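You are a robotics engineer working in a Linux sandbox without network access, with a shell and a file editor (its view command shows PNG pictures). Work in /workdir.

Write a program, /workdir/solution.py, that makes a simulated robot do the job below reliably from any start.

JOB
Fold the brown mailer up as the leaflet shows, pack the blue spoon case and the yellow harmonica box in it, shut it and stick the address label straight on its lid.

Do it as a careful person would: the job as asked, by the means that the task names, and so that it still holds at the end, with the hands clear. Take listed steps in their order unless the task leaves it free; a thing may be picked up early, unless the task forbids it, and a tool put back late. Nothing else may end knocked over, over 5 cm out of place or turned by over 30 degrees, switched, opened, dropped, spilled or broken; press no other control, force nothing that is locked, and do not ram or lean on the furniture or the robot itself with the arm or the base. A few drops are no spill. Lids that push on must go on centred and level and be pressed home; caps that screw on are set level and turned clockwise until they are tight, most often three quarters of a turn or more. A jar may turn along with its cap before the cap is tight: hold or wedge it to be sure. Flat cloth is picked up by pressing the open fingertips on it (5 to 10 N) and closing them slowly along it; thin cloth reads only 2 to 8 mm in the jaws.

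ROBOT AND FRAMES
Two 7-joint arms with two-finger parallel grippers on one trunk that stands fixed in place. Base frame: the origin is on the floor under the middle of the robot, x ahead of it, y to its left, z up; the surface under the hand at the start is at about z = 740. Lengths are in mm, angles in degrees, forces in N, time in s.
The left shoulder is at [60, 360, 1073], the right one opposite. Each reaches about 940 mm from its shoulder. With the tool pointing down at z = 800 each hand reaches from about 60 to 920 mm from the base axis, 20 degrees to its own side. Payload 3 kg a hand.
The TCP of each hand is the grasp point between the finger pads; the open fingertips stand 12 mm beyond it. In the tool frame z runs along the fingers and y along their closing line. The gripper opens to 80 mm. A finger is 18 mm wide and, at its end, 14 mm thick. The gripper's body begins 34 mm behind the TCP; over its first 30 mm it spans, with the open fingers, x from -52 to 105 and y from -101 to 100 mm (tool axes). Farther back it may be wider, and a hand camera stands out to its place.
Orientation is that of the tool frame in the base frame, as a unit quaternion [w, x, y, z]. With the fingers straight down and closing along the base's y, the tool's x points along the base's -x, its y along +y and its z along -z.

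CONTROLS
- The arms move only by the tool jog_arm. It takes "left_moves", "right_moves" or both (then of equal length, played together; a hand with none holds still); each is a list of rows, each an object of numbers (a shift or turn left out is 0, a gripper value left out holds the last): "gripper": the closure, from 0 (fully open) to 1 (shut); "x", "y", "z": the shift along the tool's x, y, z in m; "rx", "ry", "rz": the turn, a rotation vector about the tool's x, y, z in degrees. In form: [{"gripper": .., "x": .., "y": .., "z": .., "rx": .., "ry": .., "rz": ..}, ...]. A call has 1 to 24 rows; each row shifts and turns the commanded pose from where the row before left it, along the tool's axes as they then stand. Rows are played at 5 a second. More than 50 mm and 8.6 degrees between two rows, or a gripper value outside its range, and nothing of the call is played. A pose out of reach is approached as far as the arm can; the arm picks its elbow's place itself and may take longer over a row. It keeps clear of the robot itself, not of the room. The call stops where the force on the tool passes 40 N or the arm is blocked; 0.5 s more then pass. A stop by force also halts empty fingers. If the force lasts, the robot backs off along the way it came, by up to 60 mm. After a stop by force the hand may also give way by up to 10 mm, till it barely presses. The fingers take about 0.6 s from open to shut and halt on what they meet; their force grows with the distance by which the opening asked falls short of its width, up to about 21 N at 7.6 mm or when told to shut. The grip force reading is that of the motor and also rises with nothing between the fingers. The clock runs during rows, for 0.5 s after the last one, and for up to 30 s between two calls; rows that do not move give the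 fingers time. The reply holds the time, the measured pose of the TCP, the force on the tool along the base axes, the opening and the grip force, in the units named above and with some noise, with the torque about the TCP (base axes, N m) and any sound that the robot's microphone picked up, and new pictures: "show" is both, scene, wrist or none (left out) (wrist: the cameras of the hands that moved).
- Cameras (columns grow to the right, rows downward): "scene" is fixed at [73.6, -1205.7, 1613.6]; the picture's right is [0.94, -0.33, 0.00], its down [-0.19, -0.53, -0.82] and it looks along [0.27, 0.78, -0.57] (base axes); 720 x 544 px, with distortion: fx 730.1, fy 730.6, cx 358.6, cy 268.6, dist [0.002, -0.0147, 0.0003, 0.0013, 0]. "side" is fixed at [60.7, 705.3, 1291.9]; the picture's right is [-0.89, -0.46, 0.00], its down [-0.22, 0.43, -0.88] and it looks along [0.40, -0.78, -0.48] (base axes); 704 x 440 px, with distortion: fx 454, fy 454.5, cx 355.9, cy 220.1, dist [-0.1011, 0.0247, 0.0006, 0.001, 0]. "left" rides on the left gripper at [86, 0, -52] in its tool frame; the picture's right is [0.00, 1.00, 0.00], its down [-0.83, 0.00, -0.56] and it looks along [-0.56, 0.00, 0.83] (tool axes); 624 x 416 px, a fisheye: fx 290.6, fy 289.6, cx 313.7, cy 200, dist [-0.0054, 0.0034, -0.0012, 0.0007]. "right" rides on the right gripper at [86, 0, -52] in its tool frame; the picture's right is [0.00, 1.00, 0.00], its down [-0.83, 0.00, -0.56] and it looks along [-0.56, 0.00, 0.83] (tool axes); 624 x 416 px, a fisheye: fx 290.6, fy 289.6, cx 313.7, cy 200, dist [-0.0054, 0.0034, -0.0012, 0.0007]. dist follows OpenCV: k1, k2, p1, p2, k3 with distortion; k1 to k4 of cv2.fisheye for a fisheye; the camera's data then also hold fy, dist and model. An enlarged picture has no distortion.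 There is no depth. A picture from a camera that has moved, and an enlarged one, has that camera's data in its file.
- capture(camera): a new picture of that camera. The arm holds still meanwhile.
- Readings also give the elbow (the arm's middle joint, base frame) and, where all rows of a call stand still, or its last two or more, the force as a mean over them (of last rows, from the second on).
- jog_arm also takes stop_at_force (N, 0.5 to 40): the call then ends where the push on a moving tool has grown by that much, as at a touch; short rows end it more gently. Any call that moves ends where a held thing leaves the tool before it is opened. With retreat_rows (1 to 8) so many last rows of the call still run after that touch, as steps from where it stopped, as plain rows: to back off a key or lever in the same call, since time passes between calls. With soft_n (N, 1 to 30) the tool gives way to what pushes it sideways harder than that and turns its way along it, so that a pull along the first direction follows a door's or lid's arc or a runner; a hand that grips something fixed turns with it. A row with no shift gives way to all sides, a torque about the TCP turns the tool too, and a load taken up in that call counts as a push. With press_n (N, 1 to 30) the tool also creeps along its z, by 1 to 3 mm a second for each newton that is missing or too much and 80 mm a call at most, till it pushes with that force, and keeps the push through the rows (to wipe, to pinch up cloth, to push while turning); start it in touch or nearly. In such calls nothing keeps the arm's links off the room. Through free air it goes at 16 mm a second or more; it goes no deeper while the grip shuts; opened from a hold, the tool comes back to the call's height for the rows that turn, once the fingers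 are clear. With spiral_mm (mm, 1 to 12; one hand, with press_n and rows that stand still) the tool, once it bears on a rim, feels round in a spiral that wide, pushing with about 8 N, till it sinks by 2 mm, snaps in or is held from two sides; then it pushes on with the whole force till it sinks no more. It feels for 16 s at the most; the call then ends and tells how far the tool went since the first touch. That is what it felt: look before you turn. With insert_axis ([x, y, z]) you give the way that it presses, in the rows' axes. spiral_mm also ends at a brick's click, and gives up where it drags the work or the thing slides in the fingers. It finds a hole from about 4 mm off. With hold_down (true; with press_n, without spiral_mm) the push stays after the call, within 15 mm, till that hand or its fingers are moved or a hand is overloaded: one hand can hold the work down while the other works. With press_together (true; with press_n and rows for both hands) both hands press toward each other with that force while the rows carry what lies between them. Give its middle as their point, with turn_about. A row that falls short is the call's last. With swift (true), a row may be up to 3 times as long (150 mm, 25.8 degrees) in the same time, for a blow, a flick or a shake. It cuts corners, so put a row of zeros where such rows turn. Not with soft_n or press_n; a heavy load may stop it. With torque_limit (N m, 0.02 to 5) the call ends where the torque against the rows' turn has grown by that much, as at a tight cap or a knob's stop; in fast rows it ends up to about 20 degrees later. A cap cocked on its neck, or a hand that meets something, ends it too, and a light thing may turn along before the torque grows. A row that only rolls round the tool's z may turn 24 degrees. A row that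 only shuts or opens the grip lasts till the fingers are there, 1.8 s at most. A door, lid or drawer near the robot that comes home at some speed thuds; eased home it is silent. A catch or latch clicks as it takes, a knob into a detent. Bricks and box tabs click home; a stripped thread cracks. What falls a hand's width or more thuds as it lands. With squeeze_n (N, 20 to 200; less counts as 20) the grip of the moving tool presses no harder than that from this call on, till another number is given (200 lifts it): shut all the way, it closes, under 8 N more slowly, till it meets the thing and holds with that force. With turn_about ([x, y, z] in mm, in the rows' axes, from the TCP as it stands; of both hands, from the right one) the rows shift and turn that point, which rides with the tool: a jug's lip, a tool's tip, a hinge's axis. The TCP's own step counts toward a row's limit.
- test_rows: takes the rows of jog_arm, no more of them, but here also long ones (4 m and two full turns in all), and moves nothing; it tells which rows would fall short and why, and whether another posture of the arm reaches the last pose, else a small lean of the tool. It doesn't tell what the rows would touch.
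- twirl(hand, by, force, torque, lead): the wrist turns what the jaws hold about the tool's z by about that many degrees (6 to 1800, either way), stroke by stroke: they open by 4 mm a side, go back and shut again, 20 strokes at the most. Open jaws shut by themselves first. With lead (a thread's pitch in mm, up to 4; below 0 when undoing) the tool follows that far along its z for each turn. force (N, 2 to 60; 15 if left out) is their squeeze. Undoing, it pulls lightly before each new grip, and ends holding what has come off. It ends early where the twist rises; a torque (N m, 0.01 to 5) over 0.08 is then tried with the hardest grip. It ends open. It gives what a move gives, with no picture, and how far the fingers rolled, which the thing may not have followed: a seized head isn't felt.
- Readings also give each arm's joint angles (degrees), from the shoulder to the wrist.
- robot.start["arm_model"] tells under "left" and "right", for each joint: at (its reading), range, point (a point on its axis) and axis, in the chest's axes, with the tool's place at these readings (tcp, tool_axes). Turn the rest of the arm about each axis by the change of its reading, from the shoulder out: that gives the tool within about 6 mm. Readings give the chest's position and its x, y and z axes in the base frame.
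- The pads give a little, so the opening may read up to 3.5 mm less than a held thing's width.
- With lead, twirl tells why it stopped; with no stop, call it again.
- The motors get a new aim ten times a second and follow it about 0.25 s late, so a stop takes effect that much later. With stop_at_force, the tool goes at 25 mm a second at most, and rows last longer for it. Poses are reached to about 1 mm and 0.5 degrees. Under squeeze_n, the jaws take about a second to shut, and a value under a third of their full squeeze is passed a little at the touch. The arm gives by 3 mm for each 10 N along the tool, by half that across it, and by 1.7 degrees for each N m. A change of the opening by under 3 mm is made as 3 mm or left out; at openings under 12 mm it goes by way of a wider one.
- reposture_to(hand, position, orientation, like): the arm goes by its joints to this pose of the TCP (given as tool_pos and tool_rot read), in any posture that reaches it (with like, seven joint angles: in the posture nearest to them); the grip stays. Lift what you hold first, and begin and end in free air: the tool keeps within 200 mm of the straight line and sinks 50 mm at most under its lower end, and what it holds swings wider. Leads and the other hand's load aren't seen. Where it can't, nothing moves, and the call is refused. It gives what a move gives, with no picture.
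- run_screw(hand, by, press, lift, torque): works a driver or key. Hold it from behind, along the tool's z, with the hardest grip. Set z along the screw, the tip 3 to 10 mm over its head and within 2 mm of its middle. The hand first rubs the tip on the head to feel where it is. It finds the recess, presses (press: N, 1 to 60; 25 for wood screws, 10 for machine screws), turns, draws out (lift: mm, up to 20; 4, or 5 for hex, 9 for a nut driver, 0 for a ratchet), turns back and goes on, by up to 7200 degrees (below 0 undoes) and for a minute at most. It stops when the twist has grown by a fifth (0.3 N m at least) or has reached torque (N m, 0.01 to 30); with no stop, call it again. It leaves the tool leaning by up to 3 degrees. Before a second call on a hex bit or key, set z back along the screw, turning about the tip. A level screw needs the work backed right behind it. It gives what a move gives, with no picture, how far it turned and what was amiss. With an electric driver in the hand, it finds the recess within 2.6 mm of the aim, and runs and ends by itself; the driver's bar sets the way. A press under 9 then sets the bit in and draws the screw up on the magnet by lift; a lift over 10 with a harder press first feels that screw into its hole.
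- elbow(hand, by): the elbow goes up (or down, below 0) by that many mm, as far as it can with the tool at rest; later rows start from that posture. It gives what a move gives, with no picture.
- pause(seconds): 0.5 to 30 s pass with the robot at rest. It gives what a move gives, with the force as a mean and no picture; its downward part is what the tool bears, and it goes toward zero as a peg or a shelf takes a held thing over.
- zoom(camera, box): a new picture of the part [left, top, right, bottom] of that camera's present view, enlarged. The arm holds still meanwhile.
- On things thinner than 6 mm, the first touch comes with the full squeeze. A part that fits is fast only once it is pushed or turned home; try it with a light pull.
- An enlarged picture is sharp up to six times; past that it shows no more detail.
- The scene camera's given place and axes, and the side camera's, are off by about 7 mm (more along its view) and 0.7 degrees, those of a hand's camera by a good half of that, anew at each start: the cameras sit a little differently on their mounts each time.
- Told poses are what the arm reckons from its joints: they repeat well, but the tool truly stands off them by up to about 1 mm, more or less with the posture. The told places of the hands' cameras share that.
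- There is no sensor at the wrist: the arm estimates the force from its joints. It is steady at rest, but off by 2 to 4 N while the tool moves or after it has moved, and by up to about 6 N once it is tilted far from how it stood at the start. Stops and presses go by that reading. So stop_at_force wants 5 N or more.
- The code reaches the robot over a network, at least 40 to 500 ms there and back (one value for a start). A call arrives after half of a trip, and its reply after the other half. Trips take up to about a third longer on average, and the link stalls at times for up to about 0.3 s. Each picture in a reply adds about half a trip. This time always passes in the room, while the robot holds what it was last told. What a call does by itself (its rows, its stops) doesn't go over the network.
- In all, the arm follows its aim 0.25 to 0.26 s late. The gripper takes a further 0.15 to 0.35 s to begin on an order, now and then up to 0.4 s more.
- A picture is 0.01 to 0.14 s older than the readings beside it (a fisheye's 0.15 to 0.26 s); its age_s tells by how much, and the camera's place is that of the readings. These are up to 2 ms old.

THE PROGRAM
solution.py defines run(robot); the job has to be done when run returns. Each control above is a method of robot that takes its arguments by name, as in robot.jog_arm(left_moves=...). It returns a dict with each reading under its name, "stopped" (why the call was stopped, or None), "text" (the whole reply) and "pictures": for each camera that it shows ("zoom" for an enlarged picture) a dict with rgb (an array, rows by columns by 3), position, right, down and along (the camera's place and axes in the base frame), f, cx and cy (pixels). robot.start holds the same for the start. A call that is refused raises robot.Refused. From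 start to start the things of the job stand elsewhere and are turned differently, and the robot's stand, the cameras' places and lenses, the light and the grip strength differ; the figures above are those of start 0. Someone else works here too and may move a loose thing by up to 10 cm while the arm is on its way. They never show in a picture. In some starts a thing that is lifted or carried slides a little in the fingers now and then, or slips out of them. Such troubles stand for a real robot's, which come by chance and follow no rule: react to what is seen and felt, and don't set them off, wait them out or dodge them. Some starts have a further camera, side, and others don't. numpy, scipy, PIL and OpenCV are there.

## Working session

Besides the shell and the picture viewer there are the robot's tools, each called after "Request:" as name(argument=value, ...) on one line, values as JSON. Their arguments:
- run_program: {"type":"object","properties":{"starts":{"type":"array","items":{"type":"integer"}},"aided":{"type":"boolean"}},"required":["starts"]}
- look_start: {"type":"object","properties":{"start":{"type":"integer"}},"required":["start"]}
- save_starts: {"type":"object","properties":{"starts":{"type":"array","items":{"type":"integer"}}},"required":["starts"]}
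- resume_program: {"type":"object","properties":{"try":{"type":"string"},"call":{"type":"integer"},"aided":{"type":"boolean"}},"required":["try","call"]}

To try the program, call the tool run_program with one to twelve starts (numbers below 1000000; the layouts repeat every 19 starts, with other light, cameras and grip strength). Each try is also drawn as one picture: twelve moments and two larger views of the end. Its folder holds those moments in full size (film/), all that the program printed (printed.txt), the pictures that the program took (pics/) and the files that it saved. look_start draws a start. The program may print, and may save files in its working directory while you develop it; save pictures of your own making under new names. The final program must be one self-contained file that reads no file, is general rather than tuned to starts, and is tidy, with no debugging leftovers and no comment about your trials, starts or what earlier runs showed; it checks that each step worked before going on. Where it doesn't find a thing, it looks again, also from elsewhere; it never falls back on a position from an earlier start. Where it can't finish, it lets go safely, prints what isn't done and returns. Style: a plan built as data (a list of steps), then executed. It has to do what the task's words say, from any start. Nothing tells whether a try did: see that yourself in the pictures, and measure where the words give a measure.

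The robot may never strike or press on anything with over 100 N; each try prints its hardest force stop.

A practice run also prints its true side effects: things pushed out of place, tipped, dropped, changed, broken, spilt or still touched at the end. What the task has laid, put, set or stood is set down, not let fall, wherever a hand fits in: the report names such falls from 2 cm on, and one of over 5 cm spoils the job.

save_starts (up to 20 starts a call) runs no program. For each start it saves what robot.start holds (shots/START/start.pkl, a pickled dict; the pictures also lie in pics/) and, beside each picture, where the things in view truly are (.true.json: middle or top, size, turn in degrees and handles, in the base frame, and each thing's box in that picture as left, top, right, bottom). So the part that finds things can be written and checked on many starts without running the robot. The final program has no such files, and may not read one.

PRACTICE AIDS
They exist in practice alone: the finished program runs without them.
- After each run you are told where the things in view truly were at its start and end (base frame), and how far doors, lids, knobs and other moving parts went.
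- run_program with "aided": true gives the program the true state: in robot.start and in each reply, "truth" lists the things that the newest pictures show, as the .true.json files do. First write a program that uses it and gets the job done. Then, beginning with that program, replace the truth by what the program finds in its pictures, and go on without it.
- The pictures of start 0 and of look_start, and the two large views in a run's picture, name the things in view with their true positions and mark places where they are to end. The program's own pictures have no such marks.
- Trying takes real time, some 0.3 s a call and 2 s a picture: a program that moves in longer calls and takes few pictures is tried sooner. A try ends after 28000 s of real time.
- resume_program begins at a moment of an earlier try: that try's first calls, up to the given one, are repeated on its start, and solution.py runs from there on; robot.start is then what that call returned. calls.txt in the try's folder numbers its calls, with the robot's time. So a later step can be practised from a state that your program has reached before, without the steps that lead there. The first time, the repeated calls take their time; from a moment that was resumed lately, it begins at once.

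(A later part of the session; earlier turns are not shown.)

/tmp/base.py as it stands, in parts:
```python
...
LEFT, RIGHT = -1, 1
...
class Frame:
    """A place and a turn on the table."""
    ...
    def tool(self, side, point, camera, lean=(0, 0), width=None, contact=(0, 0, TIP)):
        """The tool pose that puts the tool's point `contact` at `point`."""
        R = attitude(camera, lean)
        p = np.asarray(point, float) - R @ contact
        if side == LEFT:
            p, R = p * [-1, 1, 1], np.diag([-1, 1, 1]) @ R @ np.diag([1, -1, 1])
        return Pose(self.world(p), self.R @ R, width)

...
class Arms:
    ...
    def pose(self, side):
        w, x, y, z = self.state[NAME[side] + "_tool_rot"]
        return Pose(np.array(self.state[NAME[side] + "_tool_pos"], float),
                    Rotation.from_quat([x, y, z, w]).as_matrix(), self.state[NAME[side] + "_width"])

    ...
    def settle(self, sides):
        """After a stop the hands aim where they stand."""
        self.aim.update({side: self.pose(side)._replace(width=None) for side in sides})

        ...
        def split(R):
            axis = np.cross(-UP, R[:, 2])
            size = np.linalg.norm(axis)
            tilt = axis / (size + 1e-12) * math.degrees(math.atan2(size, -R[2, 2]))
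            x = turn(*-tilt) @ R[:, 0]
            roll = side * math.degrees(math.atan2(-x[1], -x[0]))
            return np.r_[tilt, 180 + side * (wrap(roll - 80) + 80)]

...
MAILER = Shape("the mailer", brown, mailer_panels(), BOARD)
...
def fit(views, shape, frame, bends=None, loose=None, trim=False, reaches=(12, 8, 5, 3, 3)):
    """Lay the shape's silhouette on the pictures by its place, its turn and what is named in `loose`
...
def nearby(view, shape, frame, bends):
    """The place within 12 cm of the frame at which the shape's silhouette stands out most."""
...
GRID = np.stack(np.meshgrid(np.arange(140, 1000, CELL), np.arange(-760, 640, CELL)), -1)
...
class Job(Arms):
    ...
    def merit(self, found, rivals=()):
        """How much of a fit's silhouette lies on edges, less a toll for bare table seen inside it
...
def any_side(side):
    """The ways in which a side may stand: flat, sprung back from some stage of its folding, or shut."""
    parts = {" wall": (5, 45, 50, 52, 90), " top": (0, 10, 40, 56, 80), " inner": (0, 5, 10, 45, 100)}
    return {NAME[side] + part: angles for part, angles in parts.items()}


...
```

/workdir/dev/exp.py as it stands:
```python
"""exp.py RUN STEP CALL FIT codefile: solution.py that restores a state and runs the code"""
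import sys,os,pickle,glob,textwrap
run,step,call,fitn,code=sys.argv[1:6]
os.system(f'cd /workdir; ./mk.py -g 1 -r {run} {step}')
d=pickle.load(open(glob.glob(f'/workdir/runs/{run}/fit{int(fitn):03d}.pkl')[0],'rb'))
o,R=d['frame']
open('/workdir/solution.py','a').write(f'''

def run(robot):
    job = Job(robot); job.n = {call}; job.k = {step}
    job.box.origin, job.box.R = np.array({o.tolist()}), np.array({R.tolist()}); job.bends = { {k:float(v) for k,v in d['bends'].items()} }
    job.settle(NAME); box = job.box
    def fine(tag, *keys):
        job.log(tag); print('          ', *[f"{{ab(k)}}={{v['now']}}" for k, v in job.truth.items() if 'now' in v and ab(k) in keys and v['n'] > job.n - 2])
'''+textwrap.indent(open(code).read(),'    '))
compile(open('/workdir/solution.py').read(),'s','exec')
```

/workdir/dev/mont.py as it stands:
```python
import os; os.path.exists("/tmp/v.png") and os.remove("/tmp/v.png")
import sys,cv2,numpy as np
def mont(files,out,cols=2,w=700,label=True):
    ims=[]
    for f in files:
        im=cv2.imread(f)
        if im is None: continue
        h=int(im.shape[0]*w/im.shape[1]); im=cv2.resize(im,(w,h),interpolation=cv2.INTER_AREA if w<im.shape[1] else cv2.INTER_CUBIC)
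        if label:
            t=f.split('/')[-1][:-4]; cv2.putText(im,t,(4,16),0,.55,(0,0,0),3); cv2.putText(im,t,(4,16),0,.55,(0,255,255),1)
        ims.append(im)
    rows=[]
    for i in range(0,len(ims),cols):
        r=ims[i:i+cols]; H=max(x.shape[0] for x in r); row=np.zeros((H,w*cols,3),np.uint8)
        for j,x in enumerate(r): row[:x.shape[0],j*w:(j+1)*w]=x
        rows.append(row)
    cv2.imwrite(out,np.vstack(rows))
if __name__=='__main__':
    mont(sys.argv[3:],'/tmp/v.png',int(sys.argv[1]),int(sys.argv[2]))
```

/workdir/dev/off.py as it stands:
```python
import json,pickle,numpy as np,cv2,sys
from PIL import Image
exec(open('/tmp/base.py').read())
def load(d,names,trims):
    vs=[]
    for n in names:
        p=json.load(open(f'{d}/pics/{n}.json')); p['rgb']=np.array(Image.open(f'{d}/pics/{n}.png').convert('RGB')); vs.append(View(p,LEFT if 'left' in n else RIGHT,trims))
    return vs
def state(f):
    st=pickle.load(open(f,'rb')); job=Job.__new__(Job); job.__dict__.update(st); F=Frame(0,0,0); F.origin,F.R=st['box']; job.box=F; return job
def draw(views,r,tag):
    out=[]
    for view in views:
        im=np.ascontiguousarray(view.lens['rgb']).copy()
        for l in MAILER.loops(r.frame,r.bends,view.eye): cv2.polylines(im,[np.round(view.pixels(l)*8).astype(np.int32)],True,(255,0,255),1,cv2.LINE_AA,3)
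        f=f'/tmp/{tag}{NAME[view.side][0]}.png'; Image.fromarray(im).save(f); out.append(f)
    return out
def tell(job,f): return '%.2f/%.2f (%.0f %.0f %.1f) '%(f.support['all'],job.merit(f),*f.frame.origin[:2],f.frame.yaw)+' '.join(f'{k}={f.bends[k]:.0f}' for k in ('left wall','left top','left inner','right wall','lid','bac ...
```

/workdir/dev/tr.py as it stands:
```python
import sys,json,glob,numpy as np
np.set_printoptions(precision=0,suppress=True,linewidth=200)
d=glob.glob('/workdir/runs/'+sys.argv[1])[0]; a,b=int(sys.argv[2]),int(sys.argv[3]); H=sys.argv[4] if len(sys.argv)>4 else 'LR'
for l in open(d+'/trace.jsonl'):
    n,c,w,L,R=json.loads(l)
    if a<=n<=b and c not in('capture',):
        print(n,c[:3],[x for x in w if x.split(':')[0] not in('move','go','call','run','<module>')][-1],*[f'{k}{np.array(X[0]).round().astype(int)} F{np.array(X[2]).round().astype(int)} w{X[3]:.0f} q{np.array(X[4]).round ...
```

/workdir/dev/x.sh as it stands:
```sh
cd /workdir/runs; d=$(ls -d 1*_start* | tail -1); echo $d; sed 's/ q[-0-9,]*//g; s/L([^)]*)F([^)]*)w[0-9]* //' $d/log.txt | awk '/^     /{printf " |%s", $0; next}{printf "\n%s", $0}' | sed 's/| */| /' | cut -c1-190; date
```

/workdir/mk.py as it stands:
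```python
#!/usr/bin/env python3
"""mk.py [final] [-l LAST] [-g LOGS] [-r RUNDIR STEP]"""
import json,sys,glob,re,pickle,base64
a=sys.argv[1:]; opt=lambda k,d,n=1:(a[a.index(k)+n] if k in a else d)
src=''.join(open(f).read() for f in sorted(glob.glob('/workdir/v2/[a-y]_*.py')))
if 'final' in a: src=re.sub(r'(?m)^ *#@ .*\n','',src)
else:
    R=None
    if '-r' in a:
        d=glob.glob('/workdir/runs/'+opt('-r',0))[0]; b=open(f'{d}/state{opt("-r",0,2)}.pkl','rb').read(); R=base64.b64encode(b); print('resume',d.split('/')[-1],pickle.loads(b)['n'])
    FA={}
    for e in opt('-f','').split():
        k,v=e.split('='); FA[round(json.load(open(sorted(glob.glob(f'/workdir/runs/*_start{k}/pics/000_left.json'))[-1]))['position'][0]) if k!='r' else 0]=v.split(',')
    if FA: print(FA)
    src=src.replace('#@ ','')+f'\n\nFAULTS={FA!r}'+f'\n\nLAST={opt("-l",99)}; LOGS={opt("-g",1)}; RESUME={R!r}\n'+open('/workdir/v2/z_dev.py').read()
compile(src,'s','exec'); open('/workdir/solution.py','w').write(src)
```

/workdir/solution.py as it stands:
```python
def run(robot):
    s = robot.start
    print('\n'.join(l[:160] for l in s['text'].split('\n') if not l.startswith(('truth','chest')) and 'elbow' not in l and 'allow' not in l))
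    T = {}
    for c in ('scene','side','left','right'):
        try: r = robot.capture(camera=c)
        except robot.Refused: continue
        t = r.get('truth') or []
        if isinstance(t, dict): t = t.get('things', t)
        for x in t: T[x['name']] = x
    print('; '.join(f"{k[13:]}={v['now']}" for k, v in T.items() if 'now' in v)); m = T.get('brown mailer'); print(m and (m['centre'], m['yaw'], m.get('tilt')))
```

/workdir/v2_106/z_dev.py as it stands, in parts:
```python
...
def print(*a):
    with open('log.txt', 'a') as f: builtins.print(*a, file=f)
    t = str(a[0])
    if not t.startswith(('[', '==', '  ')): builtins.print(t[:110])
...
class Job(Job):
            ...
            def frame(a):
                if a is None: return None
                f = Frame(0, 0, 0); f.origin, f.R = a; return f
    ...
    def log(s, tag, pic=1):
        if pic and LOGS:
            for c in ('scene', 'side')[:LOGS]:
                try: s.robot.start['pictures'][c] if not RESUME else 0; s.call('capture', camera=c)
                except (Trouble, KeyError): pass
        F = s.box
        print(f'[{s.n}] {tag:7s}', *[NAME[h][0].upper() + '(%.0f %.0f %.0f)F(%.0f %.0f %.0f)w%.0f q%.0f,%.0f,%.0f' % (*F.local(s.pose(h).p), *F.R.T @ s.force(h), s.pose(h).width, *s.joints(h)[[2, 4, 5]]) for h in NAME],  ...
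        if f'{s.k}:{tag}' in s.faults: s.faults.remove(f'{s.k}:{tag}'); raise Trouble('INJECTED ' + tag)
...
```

View /tmp/v.png

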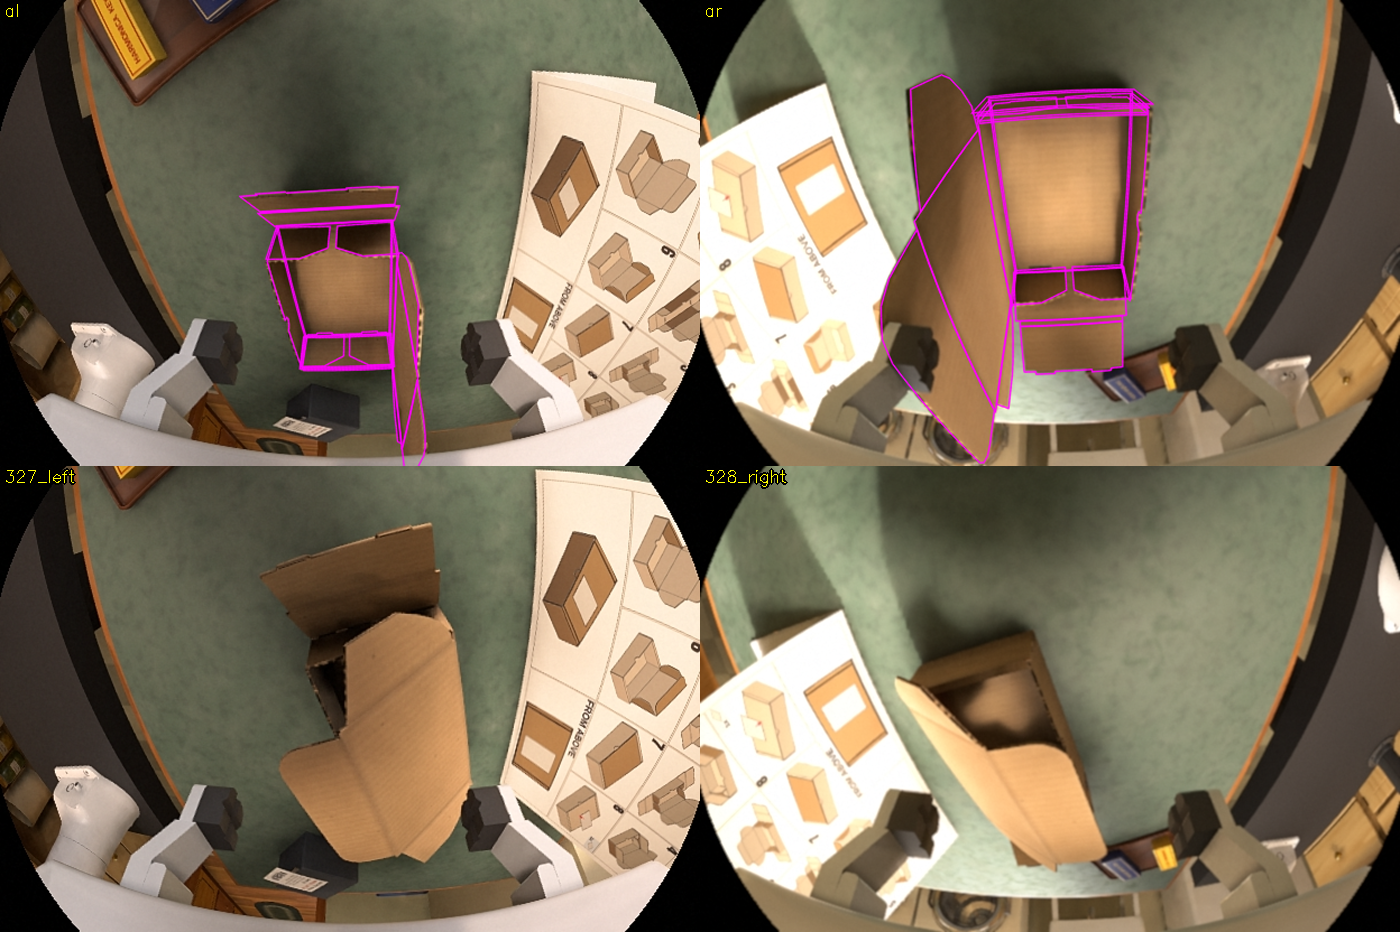

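```bash
cd /workdir; show(){ awk -v a=$2 -v b=$3 '$1>=a&&$1<=b{c=$4; if(c=="jog_arm")c=""; printf "%d:%.1f%s ",$1,$2-p,substr(c,1,3)}{p=$2}' runs/$1/calls.txt; echo; }; show 106_start100 150 290; echo; show 107_start100 150 195; ls runs/106_start100/pics/*.png | xargs -n1 basename | tr '\n' ' ' | cut -c230-; python3 dev/tr.py 107_start100 152 178 R | cut -c1-110
```

```text
150:1.2rep 151:1.2pau 152:0.3cap 153:2.7 154:1.0rep 155:1.2pau 156:0.3cap 157:3.8 158:2.6 159:1.4 160:3.7 161:1.3 162:1.0 163:2.0 164:2.3 165:1.8rep 166:1.3pau 167:0.2cap 168:1.9 169:1.3pau 170:0.3cap 171:3.6 172:1.2 173:2.4 174:4.0 175:5.6 176:2.8 177:2.3 178:1.3 179:3.4 180:1.4 181:3.4 182:3.5 183:1.1elb 184:1.7rep 185:1.4rep 186:1.3pau 187:0.3cap 188:0.4cap 189:4.8 190:1.3 191:1.4 192:1.3pau 193:3.1 194:2.3 195:1.0rep 196:1.3pau 197:0.2cap 198:3.9 199:2.4 200:1.3 201:3.4 202:1.6 203:0.9 204:2.1 205:2.4 206:1.3pau 207:0.3cap 208:3.9 209:1.8 210:5.0 211:4.6 212:1.3 213:3.4 214:1.4 215:3.4 216:4.8 217:1.0elb 218:1.7rep 219:1.3pau 220:0.3cap 221:0.4cap 222:4.6 223:1.4 224:1.4 225:1.2pau 226:3.1 227:2.4 228:1.0rep 229:1.2pau 230:0.3cap 231:3.8 232:2.6 233:1.4 234:3.5 235:1.6 236:1.2 237:1.9 238:2.4 239:1.6rep 240:1.3pau 241:0.2cap 242:3.9 243:1.8 244:5.0 245:5.0 246:2.2 247:1.8 248:1.3 249:1.4 250:1.6 251:2.7pau 252:3.7 253:1.5 254:2.2 255:1.5 256:1.1 257:3.8 258:1.1elb 259:2.1rep 260:1.3pau 261:0.3cap 262:2.8 263:1.3 264:1.4 265:1.3pau 266:1.4 267:0.9 268:3.2 269:2.3 270:1.3pau 271:0.3cap 272:1.8 273:1.3pau 274:0.3cap 275:3.1 276:1.1 277:2.4 278:4.1 279:5.6 280:2.8 281:2.4 282:1.8 283:1.3 284:2.1 285:1.5 286:2.8pau 287:3.1 288:3.8pau 289:1.6 290:2.2 

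150:1.1rep 151:1.3pau 152:0.3cap 153:2.7 154:0.9rep 155:1.3pau 156:0.3cap 157:3.9 158:2.5 159:1.4 160:3.4 161:1.4 162:0.9 163:2.0 164:2.4 165:1.6rep 166:1.3pau 167:0.2cap 168:1.9 169:1.3pau 170:0.3cap 171:3.7 172:1.1 173:2.4 174:4.0 175:5.6 176:2.7 177:2.4 178:2.3 179:1.4 180:2.2 181:1.6 182:2.7pau 183:3.7 184:1.6 185:1.5 186:2.2 187:1.4 188:1.2 189:3.7 190:1.1elb 191:2.3rep 192:1.2pau 193:0.3cap 194:2.7 195:1.4 
 108_right.png 133_left.png 134_right.png 143_right.png 158_right.png 171_left.png 187_left.png 191_left.png 203_right.png 206_right.png 225_left.png 226_right.png 236_left.png 247_right.png 261_left.png 262_right.png 272_left.png 284_right.png 306_right.png 316_left.png 319_left.png 352_left.png 358_left.png 382_left.png 383_right.png 402_left.png 403_right.png 406_left.png 407_right.png 415_left.png 419_left.png 436_left.png 445_left.png 448_left.png 451_left.png 470_left.png 471_right.png 489_right.png 510_left.png 511_right.png 515_left.png 516_right.png 519_right.png 530_right.png 534_right.png 551_left.png 552_right.png 570_left.png 571_right.png 
153 jog travel:257 R[463 -77 786] F[2 -1 -1] w3 q[4 26 25 140 -12 11 -51]
154 rep untwist:175 R[463 -77 786] F[2 0 -1] w3 q[4 26 25 140 -12 11 -51]
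155 pau wait:160 R[463 -77 786] F[2 0 -1] w3 q[4 26 25 140 -12 11 -51]
157 jog travel:257 R[463 -77 786] F[1 -1 -1] w3 q[4 26 25 140 -12 11 -51]
158 jog take_ear:997 R[463 -77 786] F[1 0 -1] w3 q[4 26 25 140 -12 11 -51]
159 jog grip:188 R[463 -77 786] F[0 -1 -1] w3 q[4 26 25 140 -12 11 -51]
160 jog take_ear:1000 R[463 -77 786] F[1 -2 -1] w3 q[4 26 25 140 -12 11 -51]
161 jog grip:188 R[463 -77 786] F[1 -2 -1] w40 q[4 26 25 140 -12 11 -51]
162 jog release:880 R[463 -85 830] F[2 0 -1] w40 q[-3 19 34 143 -7 16 -55]
163 jog release:882 R[495 -204 881] F[1 0 -1] w40 q[-26 7 44 147 11 26 -82]
164 jog travel:257 R[548 -143 980] F[2 -1 -1] w80 q[-19 6 44 128 -5 49 -62]
165 rep untwist:175 R[548 -141 982] F[1 0 0] w80 q[3 4 21 127 -2 49 -64]
166 pau wait:160 R[548 -142 982] F[1 0 0] w80 q[3 4 21 127 -2 49 -64]
168 jog roll_up:1010 R[548 -141 982] F[2 0 0] w80 q[3 4 21 127 -2 49 -64]
169 pau wait:160 R[548 -142 982] F[2 0 0] w80 q[3 4 21 127 -2 49 -64]
171 jog travel:257 R[497 -261 860] F[2 -2 -1] w0 q[-5 8 14 146 48 31 -124]
172 jog fold_side:1046 R[497 -257 840] F[3 -1 -1] w0 q[-5 11 15 145 51 28 -126]
173 jog fold_side:1048 R[496 -211 858] F[1 -1 -3] w0 q[-1 9 17 145 50 28 -120]
174 jog fold_side:1049 R[497 -168 837] F[0 -4 -2] w0 q[2 15 20 142 53 23 -118]
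175 jog fold_side:1051 R[498 -112 829] F[1 0 2] w60 q[7 19 18 137 74 28 -44]
176 jog fold_side:1053 R[498 -94 800] F[1 -2 2] w58 q[11 25 19 134 73 22 -42]
177 jog fold_side:1055 R[497 -88 781] F[0 -1 3] w55 q[23 27 11 134 56 15 -22]
178 jog fold_side:1056 R[498 -89 770] F[2 -1 1] w35 q[47 29 -12 133 29 19 9]
```

```bash
cd /workdir; cat > /tmp/t.py <<'E'
exec(open('/workdir/dev/off.py').read())
def tell(job,f): return '%.2f/%.2f (%.0f %.0f %.1f) '%(f.support['all'],job.merit(f),*f.frame.origin[:2],f.frame.yaw)+' '.join(f'{k}={f.bends[k]:.0f}' for k in ('right wall','right top','right inner','lid','back'))
job=state('runs/107_start100/state7.pkl'); job.box=Frame(527,0,-90); job.bends['back']=90
for tag,names in (('a',['203_right']),('b',['225_left','226_right']),('c',['261_left','262_right'])):
    views=job.views=load('runs/106_start100',names,job.trims)
    loose={**any_side(RIGHT), "back": (50, 50, 52, 55, 85)}; spreads={k:8 for k in loose}; guesses=[{**job.bends,**dict(zip(loose,a))} for a in zip(*loose.values())]
    if tag=='a': guesses=[job.bends]; spreads={'back':3}
    fits=[fit(views,MAILER,job.box,b,spreads) for b in guesses]
    if max(map(job.merit,fits))<.45:
        start=nearby(views[0],MAILER,job.box,max(fits,key=job.merit).bends); print(start.origin,start.yaw)
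        fits+=[fit(views,MAILER,start,b,spreads) for b in guesses]
    best=max(fits,key=lambda o:job.merit(o,fits)); print('best',tell(job,best)); draw(views,best,tag); job.box=best.frame
E
python3 /tmp/t.py; P=runs/106_start100/pics; python3 dev/mont.py 3 480 /tmp/ar.png $P/206_right.png /tmp/br.png /tmp/bl.png $P/247_right.png /tmp/cr.png
```

```text
best 0.69/0.68 (529 -2 -91.0) right wall=0 right top=0 right inner=0 lid=-1 back=90
best 0.67/0.66 (548 -4 -81.1) right wall=39 right top=11 right inner=-1 lid=-1 back=55
best 0.65/0.64 (527 26 -92.8) right wall=41 right top=49 right inner=14 lid=-1 back=56
```

View /tmp/v.png

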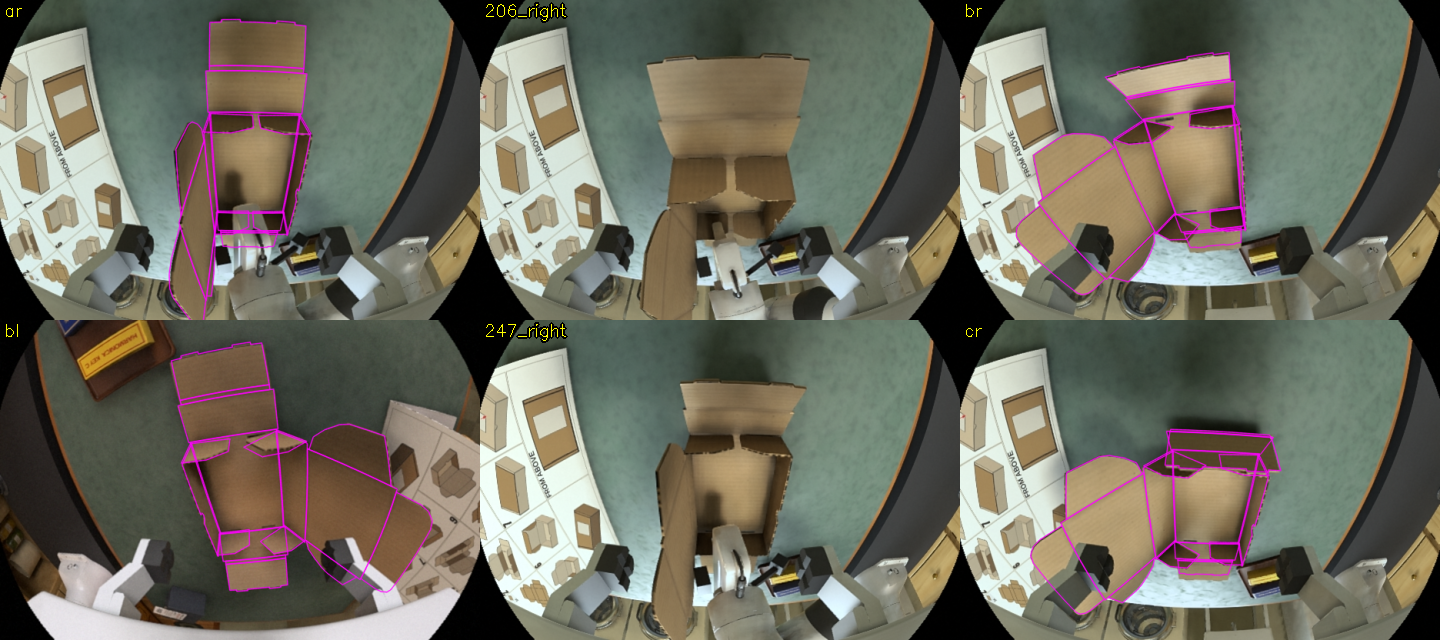

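```bash
cd /workdir; cat > /tmp/x.py <<'E'
side = RIGHT
p = job.pose(side); job.box = Frame(529, -2, -91.0); box = job.box
job.holds[LEFT] = 'ear'
def finger(u, z, camera, lean, width=0):
    return box.tool(side, (u, -29, z), camera, (lean, 0), width, (0, width / 2, TIP))
def jaws(*way):
    return [finger(u, z, -90, lean, width) for u, z, lean, width in way]
def lg(t):
    job.call('capture', camera='left'); job.call('capture', camera='right'); job.log(t, 0)
lg('start')
for k, g in enumerate([finger(147, 98, -30, 25), finger(133, 103, -45, 27), finger(120, 108, -60, 30), finger(109, 107, -70, 32), finger(98, 105, -80, 33), *jaws((87, 104, 35, 0), (83, 100, 36, 25), (80, 96, 36, 60), (73, 85, 35, 60), (62, 65, 32, 58))]):
    job.go(side, g, step=5); lg(str(k))
E
cat > dev/exp2.py <<'E'
"""exp2.py RUN STEP codefile: like exp.py, with the state of a dev run but no fit"""
import sys,os,textwrap
run,step,code=sys.argv[1:4]
os.system(f'cd /workdir; ./mk.py -g 0 -r {run} {step}')
open('/workdir/solution.py','a').write(f'''

def run(robot):
    job = Job(robot); job.k = {step}; job.settle(NAME); box = job.box
'''+textwrap.indent(open(code).read(),'    '))
compile(open('/workdir/solution.py').read(),'s','exec')
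E
python3 dev/exp2.py 107_start100 7 /tmp/x.py
```

```text
resume 107_start100 152
```

Request:
resume_program(try="106_start100", call=174, aided=true)

```text
start 100: the program ran to its end; ended at 382 s after 32 calls; force stops 0; side effects: sold box right front ear is still touched; sold box left dust is still touched; sold box left back ear is still touched; sold box right inner is still touched; picture: runs/111_start100/film.png
truly, at the start (base frame, mm): brown mailer middle [354.0, -90.0, 741.0], turned -118.0 degrees; blue spoon case middle [344.0, 321.0, 756.0], turned -156.0 degrees; brown mailer inside top [357.0, -92.0, 743.0], turned -118.0 degrees; yellow harmonica box middle [376.0, 239.0, 757.0], turned -163.0 degrees; address label middle [327.0, -431.0, 815.0], turned -115.0 degrees; brown mailer tuck flap middle [595.0, -220.0, 741.0], turned to -0.0 degrees (shut 90.0, open 0.0); brown mailer lid middle [517.0, -178.0, 741.0], turned to 0.0 degrees (shut 90.0, open 0.0); brown mailer right lid wing middle [465.0, -279.0, 741.0], turned to 0.0 degrees (shut 90.0, open 0.0); brown mailer left lid wing middle [573.0, -79.0, 741.0], turned to 0.0 degrees (shut 90.0, open 0.0); brown mailer back wall middle [436.0, -135.0, 741.0], turned to -0.0 degrees (shut 90.0, open 0.0); brown mailer right back ear middle [374.0, -247.0, 741.0], turned to 0.0 degrees (shut 90.0, open 0.0); brown mailer left inner wall middle [448.0, 84.0, 741.0], turned to 0.0 degrees (shut 90.0, open 0.0); sold tray middle [360.0, 280.0, 745.0], turned -159.0 degrees; label feeder middle [359.0, -447.0, 777.0], turned -115.0 degrees; brown mailer left wall top middle [433.0, 56.0, 741.0], turned to 0.0 degrees (shut 90.0, open 0.0); mailer leaflet middle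 [866.0, -44.0, 873.0], turned -91.0 degrees
truly, at the end (base frame, mm): brown mailer middle [549.0, -7.0, 741.0], turned -80.0 degrees; blue spoon case middle [344.0, 321.0, 756.0], turned -156.0 degrees; brown mailer inside top [553.0, -6.0, 743.0], turned -80.0 degrees; yellow harmonica box middle [376.0, 239.0, 757.0], turned -163.0 degrees; address label middle [327.0, -431.0, 815.0], turned -115.0 degrees; brown mailer left back ear middle [567.0, 102.0, 770.0], turned to 81.1 degrees (shut 90.0, open 0.0); brown mailer right front ear middle [530.0, -105.0, 769.0], turned to 103.7 degrees (shut 90.0, open 0.0); brown mailer left outer wall middle [527.0, 124.0, 745.0], turned to 7.2 degrees (shut 90.0, open 0.0); brown mailer left front ear middle [498.0, 87.0, 769.0], turned to 87.3 degrees (shut 90.0, open 0.0); brown mailer left wall top middle [522.0, 156.0, 749.0], turned to 0.3 degrees (shut 90.0, open 0.0); brown mailer right outer wall middle [569.0, -129.0, 763.0], turned to 46.4 degrees (shut 90.0, open 0.0); brown mailer front wall middle [487.0, -17.0, 771.0], turned to 92.1 degrees (shut 90.0, open 0.0); brown mailer right wall top middle [573.0, -151.0, 787.0], turned to 8.7 degrees (shut 90.0, open 0.0); brown mailer left lid wing middle [596.0, 116.0, 864.0], turned to -2.2 degrees (shut 90.0, open 0.0); brown mailer left inner wall middle [516.0, 188.0, 754.0], turned to 0.1 degrees (shut 90.0, open 0.0); brown mailer right inner wall middle [576.0, -169.0, 814.0], turned to 1.3 degrees (shut 90.0, open 0.0)
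truly, parts that move: brown mailer tuck flap turns from 90 (shut) to 0 (open) degrees: -0 at the start, -0 to -0 on the way, -0 at the end; brown mailer lid turns from 90 (shut) to 0 (open) degrees: 0 at the start, -0.8 to 8.1 on the way, -0.8 at the end; brown mailer right lid wing turns from 90 (shut) to 0 (open) degrees: 0 at the start, -1.4 to 0.6 on the way, -1.3 at the end; brown mailer left lid wing turns from 90 (shut) to 0 (open) degrees: 0 at the start, -3.3 to 0.1 on the way, -2.2 at the end; brown mailer back wall turns from 90 (shut) to 0 (open) degrees: -0 at the start, -0 to 107.1 on the way, 89.8 at the end; brown mailer right back ear turns from 90 (shut) to 0 (open) degrees: 0 at the start, 0 to 155.8 on the way, 89.4 at the end; brown mailer left inner wall turns from 90 (shut) to 0 (open) degrees: 0 at the start, 0 to 0.1 on the way, 0.1 at the end; brown mailer left wall top turns from 90 (shut) to 0 (open) degrees: 0 at the start, 0 to 0.4 on the way, 0.3 at the end
```

```bash
cd /workdir; sed 's/ q[-0-9,]*//g' runs/111_start100/log.txt | cut -c1-170
```

```text
[154] start   L(-101 23 39)F(-1 -0 -1)w3 R(167 -30 96)F(4 1 -2)w0 box(4 7 3|4|1) back=90 lwall=10 lbear=86 rwall=59 rtop=7 rinne=6
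[157] 0       L(-101 23 39)F(-1 0 -1)w3 R(152 -29 109)F(2 0 -3)w0 box(6 10 6|6|2) rwall=74 rtop=6
[160] 1       L(-101 23 39)F(-1 1 -0)w3 R(138 -28 114)F(3 1 -3)w0 box(7 13 5|8|2) lbear=83 rwall=84 rinne=5
[163] 2       L(-101 23 39)F(-0 1 -0)w3 R(126 -28 119)F(3 0 -3)w0 box(9 16 6|9|2) lwing=-3 lwall=7 rwall=90
[166] 3       L(-102 23 39)F(-3 1 1)w3 R(116 -29 117)F(4 1 -2)w0 box(8 18 6|10|2) rtop=12 rinne=10
[169] 4       L(-102 23 39)F(-3 1 0)w3 R(105 -29 115)F(6 -1 -2)w0 box(8 20 6|11|2) rtop=21 rinne=12
[172] 5       L(-100 23 39)F(-0 -1 1)w3 R(93 -28 114)F(2 2 -2)w0 box(10 20 2|12|0) lbear=78 rtop=9 rinne=1
[175] 6       L(-100 23 39)F(-1 -1 1)w3 R(100 -29 103)F(1 2 -1)w25 box(10 21 1|12|0) rwall=50
[178] 7       L(-100 23 39)F(-0 -1 1)w3 R(111 -28 88)F(1 2 -0)w60 box(10 20 1|12|0) 
[181] 8       L(-101 23 39)F(-2 -2 2)w3 R(105 -28 78)F(3 1 0)w60 box(10 20 1|11|0) 
[184] 9       L(-104 24 38)F(-6 2 2)w3 R(97 -28 62)F(9 -2 4)w58 box(5 20 1|11|0) lbear=81 rwall=46 rfear=104
```

```bash
cd /workdir; show(){ awk -v a=$2 -v b=$3 '$1>=a&&$1<=b{c=$4; if(c=="jog_arm")c=""; printf "%d:%.1f%s ",$1,$2-p,substr(c,1,3)}{p=$2}' runs/$1/calls.txt; echo; }; show 106_start102 142 172; echo; show 107_start102 128 158; python3 dev/tr.py 107_start102 140 152 L | cut -c1-110;  grep -h "== [67]" runs/107_start102/log.txt; echo; show 106_start95 330 440;  ls runs/106_start95/pics/*.png | xargs -n1 basename | tr '\n' ' ' | sed 's/.png//g' | cut -c380-; grep -B6 -A3 "passed its" runs/096_start83/log.txt | cut -c1-150
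```

```text
142:3.0 143:2.2 144:3.8 145:1.9 146:3.6pau 147:2.2 148:2.2 149:1.3rep 150:1.0pau 151:0.1cap 152:1.4 153:0.8 154:1.8 155:2.2 156:1.2 157:1.4 158:1.0pau 159:2.2 160:1.1pau 161:0.1cap 162:2.4 163:1.9 164:1.2 165:3.2 166:1.1 167:3.2 168:2.2 169:1.1rep 170:1.1pau 171:0.1cap 172:0.1cap 

128:2.3 129:2.2 130:1.3rep 131:1.1pau 132:0.1cap 133:1.4 134:0.9 135:1.8 136:2.2 137:1.2 138:1.2 139:1.1pau 140:2.1 141:1.6rep 142:1.0pau 143:0.1cap 144:2.4 145:4.0 146:2.6 147:3.6pau 148:2.9 149:2.2 150:3.8 151:2.0 152:3.6pau 153:2.3 154:2.2 155:1.0rep 156:1.1pau 157:0.1cap 158:2.4 
140 jog travel:257 L[543 88 982] F[1 0 -1] w80 q[-17 10 48 123 -10 50 -53]
141 rep untwist:175 L[542 88 982] F[0 1 0] w80 q[8 8 22 124 -4 49 -58]
142 pau wait:160 L[542 88 982] F[0 1 0] w80 q[8 8 22 124 -4 49 -58]
144 jog travel:257 L[645 128 825] F[1 1 1] w0 q[0 37 20 106 7 42 -69]
145 jog fold_ears:980 L[557 61 788] F[1 1 0] w0 q[21 32 10 123 16 20 -28]
146 jog fold_ears:981 L[579 17 784] F[0 0 0] w0 q[38 38 -5 111 15 30 12]
147 pau wait:160 L[580 17 785] F[0 1 0] w0 q[38 38 -5 111 15 30 12]
148 jog fold_ears:984 L[562 97 848] F[1 1 1] w0 q[11 23 15 128 19 25 -42]
149 jog travel:257 L[405 86 832] F[1 0 0] w0 q[12 11 26 152 15 12 -67]
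150 jog fold_ears:980 L[499 56 786] F[0 3 1] w0 q[17 28 16 133 5 15 -64]
151 jog fold_ears:981 L[491 18 787] F[0 1 1] w0 q[22 30 14 130 4 16 -59]
152 pau wait:160 L[491 18 786] F[0 1 1] w0 q[22 30 14 130 4 16 -59]
== 6 turn in the left ears (call 132, 237 s) 
== 7 fold the right side (call 157, 286 s) 

330:2.5 331:1.8 332:1.7 333:1.4 334:1.3 335:2.0 336:2.3 337:1.4rep 338:1.2pau 339:0.2cap 340:2.9 341:1.1 342:1.9 343:2.8 344:2.1 345:2.4 346:1.2pau 347:0.3cap 348:2.9 349:1.3 350:1.8 351:1.3 352:1.2 353:3.5 354:1.3pau 355:0.2cap 356:1.5 357:1.4pau 358:0.2cap 359:1.6 360:1.8 361:1.3pau 362:1.3 363:3.6 364:2.6 365:1.7 366:1.7 367:4.8 368:4.8 369:1.1 370:3.3 371:3.4 372:3.6 373:1.5rep 374:1.3pau 375:0.2cap 376:0.4cap 377:2.8 378:1.5rep 379:1.2pau 380:0.3cap 381:0.3cap 382:2.8 383:1.4 384:1.8 385:0.9 386:3.5 387:1.3pau 388:0.3cap 389:1.6 390:1.3pau 391:0.3cap 392:1.5 393:1.9 394:1.2pau 395:1.3 396:3.8 397:1.2elb 398:2.6 399:1.7 400:1.7 401:1.8 402:1.4 403:1.7 404:1.4 405:0.9 406:2.0 407:2.4 408:1.0elb 409:2.0rep 410:1.3pau 411:0.3cap 412:0.4cap 413:2.8 414:1.8elb 415:1.3 416:1.8 417:1.2 418:2.5 419:1.4 420:1.7 421:1.3pau 422:4.1 423:2.8pau 424:2.3 425:1.6 426:1.1 427:2.4 428:1.0elb 429:2.2rep 430:1.3pau 431:0.3cap 432:3.0 433:1.7 434:3.8 435:3.5 436:1.2 437:2.9 438:2.4 439:1.5 440:3.6 
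 367_left 370_left 386_left 395_left 403_left 406_left 424_left 425_right 429_left 430_right 438_left 441_left 461_left 462_right 482_right 503_left 504_right 509_left 510_right 513_right 524_left 528_left 544_left 545_right 564_left 565_right 
      shows right back ear 0.97 of 2402
      shows right front ear 0.98 of 1263
== 6 turn in the left ears (call 131, 257 s) 
      site [528. -48.] blocked 0
[138] pinch   L(-202 -30 142)F(-0 -1 0)w40 q43,6,25 R(76 -65 47)F(1 -1 1)w3 q15,18,10 box(-1 -1 2|0|0) 
[142] look    sup 0.62/0.59 moved(1 -0|0.1) back~49 lid~1 | box(-2 -0 2|0|0) 
  TEXT[144] stopped in row 5 (left hand): the force on the tool passed its limit at 40 N (the readings are from after the stop); the commanded pose is
turn in the left ears: stopped in row 5 (left hand): the force on the tool passed its limit at 40 N (the readings are from after the stop); the comman
   at ['fold_ears:977', 'go:185', 'move:209']
[144] FAILED  L(-169 122 61)F(-1 -0 0)w0 q20,13,37 R(75 -64 47)F(0 -0 -0)w3 q15,18,10 box(-2 -0 2|0|0) 
[153] look    sup 0.64/0.63 moved(-1 0|0.1) back~50 lid~1 | box(-2 -1 1|0|0) 
```

```bash
cd /workdir; python3 - <<'E'
import pickle,glob,numpy as np
seen=set()
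for f in sorted(glob.glob('runs/096_start*/state7.pkl')+glob.glob('runs/10[57]_start*/state7.pkl')):
    st=pickle.load(open(f,'rb')); s=int(f.split('start')[1].split('/')[0])
    if s%19 in seen: continue
    seen.add(s%19); t=st['truth']; L=t.get('mailer leaflet'); T=t.get('sold tray')
    print(s,s%19,'box',st['box'][0][:2].round(),'leaflet',L and (L['centre'],L['yaw'],L.get('size')),'tray',T and T['centre'][:2])
E
P=runs/106_start102/pics; python3 dev/mont.py 2 700 $P/193_left.png $P/204_left.png runs/106_start102/film/08_286s.png runs/107_start102/map.png
```

```text
81 5 box [528.   1.] leaflet ([866.0, -43.0, 873.0], -91.0, [420.0, 193.0, 265.0]) tray [360.0, 280.0]
82 6 box [521.   0.] leaflet None tray [584.0, 402.0]
83 7 box [528. -46.] leaflet None tray [374.0, 231.0]
84 8 box [521. -76.] leaflet None tray [419.0, 240.0]
85 9 box [523. -64.] leaflet ([848.0, -41.0, 873.0], -91.0, [420.0, 193.0, 265.0]) tray [399.0, 230.0]
86 10 box [520.   1.] leaflet None tray [407.0, 354.0]
87 11 box [ 509. -113.] leaflet None tray [491.0, 246.0]
88 12 box [518. -48.] leaflet None tray [653.0, 353.0]
89 13 box [ 530. -100.] leaflet ([911.0, -133.0, 873.0], -87.0, [420.0, 193.0, 265.0]) tray [533.0, 246.0]
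90 14 box [519.  -1.] leaflet None tray [423.0, 332.0]
91 15 box [ 536. -120.] leaflet ([840.0, -118.0, 873.0], -94.0, [420.0, 193.0, 265.0]) tray [545.0, 234.0]
92 16 box [523. -61.] leaflet ([882.0, -64.0, 873.0], -92.0, [420.0, 193.0, 265.0]) tray [548.0, 309.0]
79 3 box [521.  -1.] leaflet ([865.0, -56.0, 873.0], -90.0, [420.0, 193.0, 265.0]) tray [486.0, 389.0]
95 0 box [526.  -2.] leaflet None tray [378.0, 261.0]
```

View /tmp/v.png

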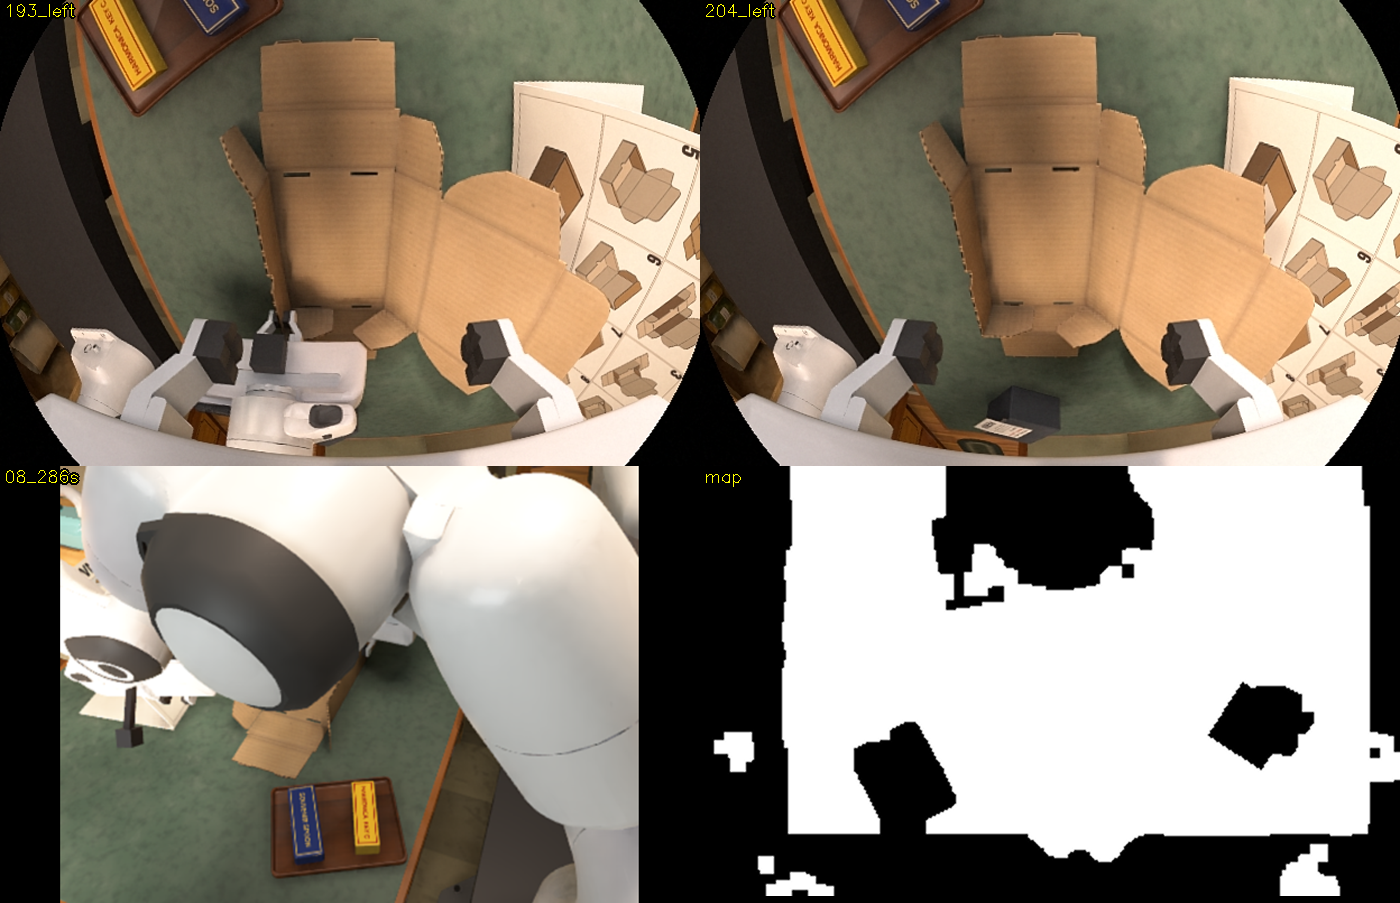

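```bash
cd /workdir; python3 - <<'E'
import json,glob
seen={}
for f in sorted(glob.glob('shots/*/**/*.true.json',recursive=True)):
    s=int(f.split('/')[1]); t=json.load(open(f))
    if isinstance(t,dict): t=t.get('things',t)
    for x in t:
        if 'leaflet' in x['name']: seen[s%19]=(x['centre'],x['yaw'],x['size'])
for k in sorted(seen): print(k,*seen[k][:2], end=' | ')
print(seen[k][2])
E
cat > /tmp/t.py <<'E'
exec(open('/workdir/dev/off.py').read())
import glob
ims=[]
for r in ['096_start83','107_start102','105_start85','105_start91' ,'096_start91','107_start100','107_start95','105_start82']:
    g=glob.glob(f'runs/{r}/state7.pkl')
    if not g: continue
    job=state(g[0]); c=np.unpackbits(job.clear)[:GRID[...,0].size].reshape(GRID.shape[:2])>0
    im=np.uint8(c.T[::-1,::-1])*255; im=cv2.cvtColor(im,cv2.COLOR_GRAY2BGR)
    for x in (700,750,800): cv2.line(im,(0,int((996-x)/4)),(349,int((996-x)/4)),(0,0,255),1)
    cv2.imwrite(f'/tmp/m_{r}.png',im); ims.append(f'/tmp/m_{r}.png')
import os; os.system('python3 dev/mont.py 4 350 '+' '.join(ims))
E
python3 /tmp/t.py
```

```text
10 [856.0, -1.0, 873.0] -94.0 | 17 [841.0, 40.0, 873.0] -97.0 | [420.0, 193.0, 265.0]
```

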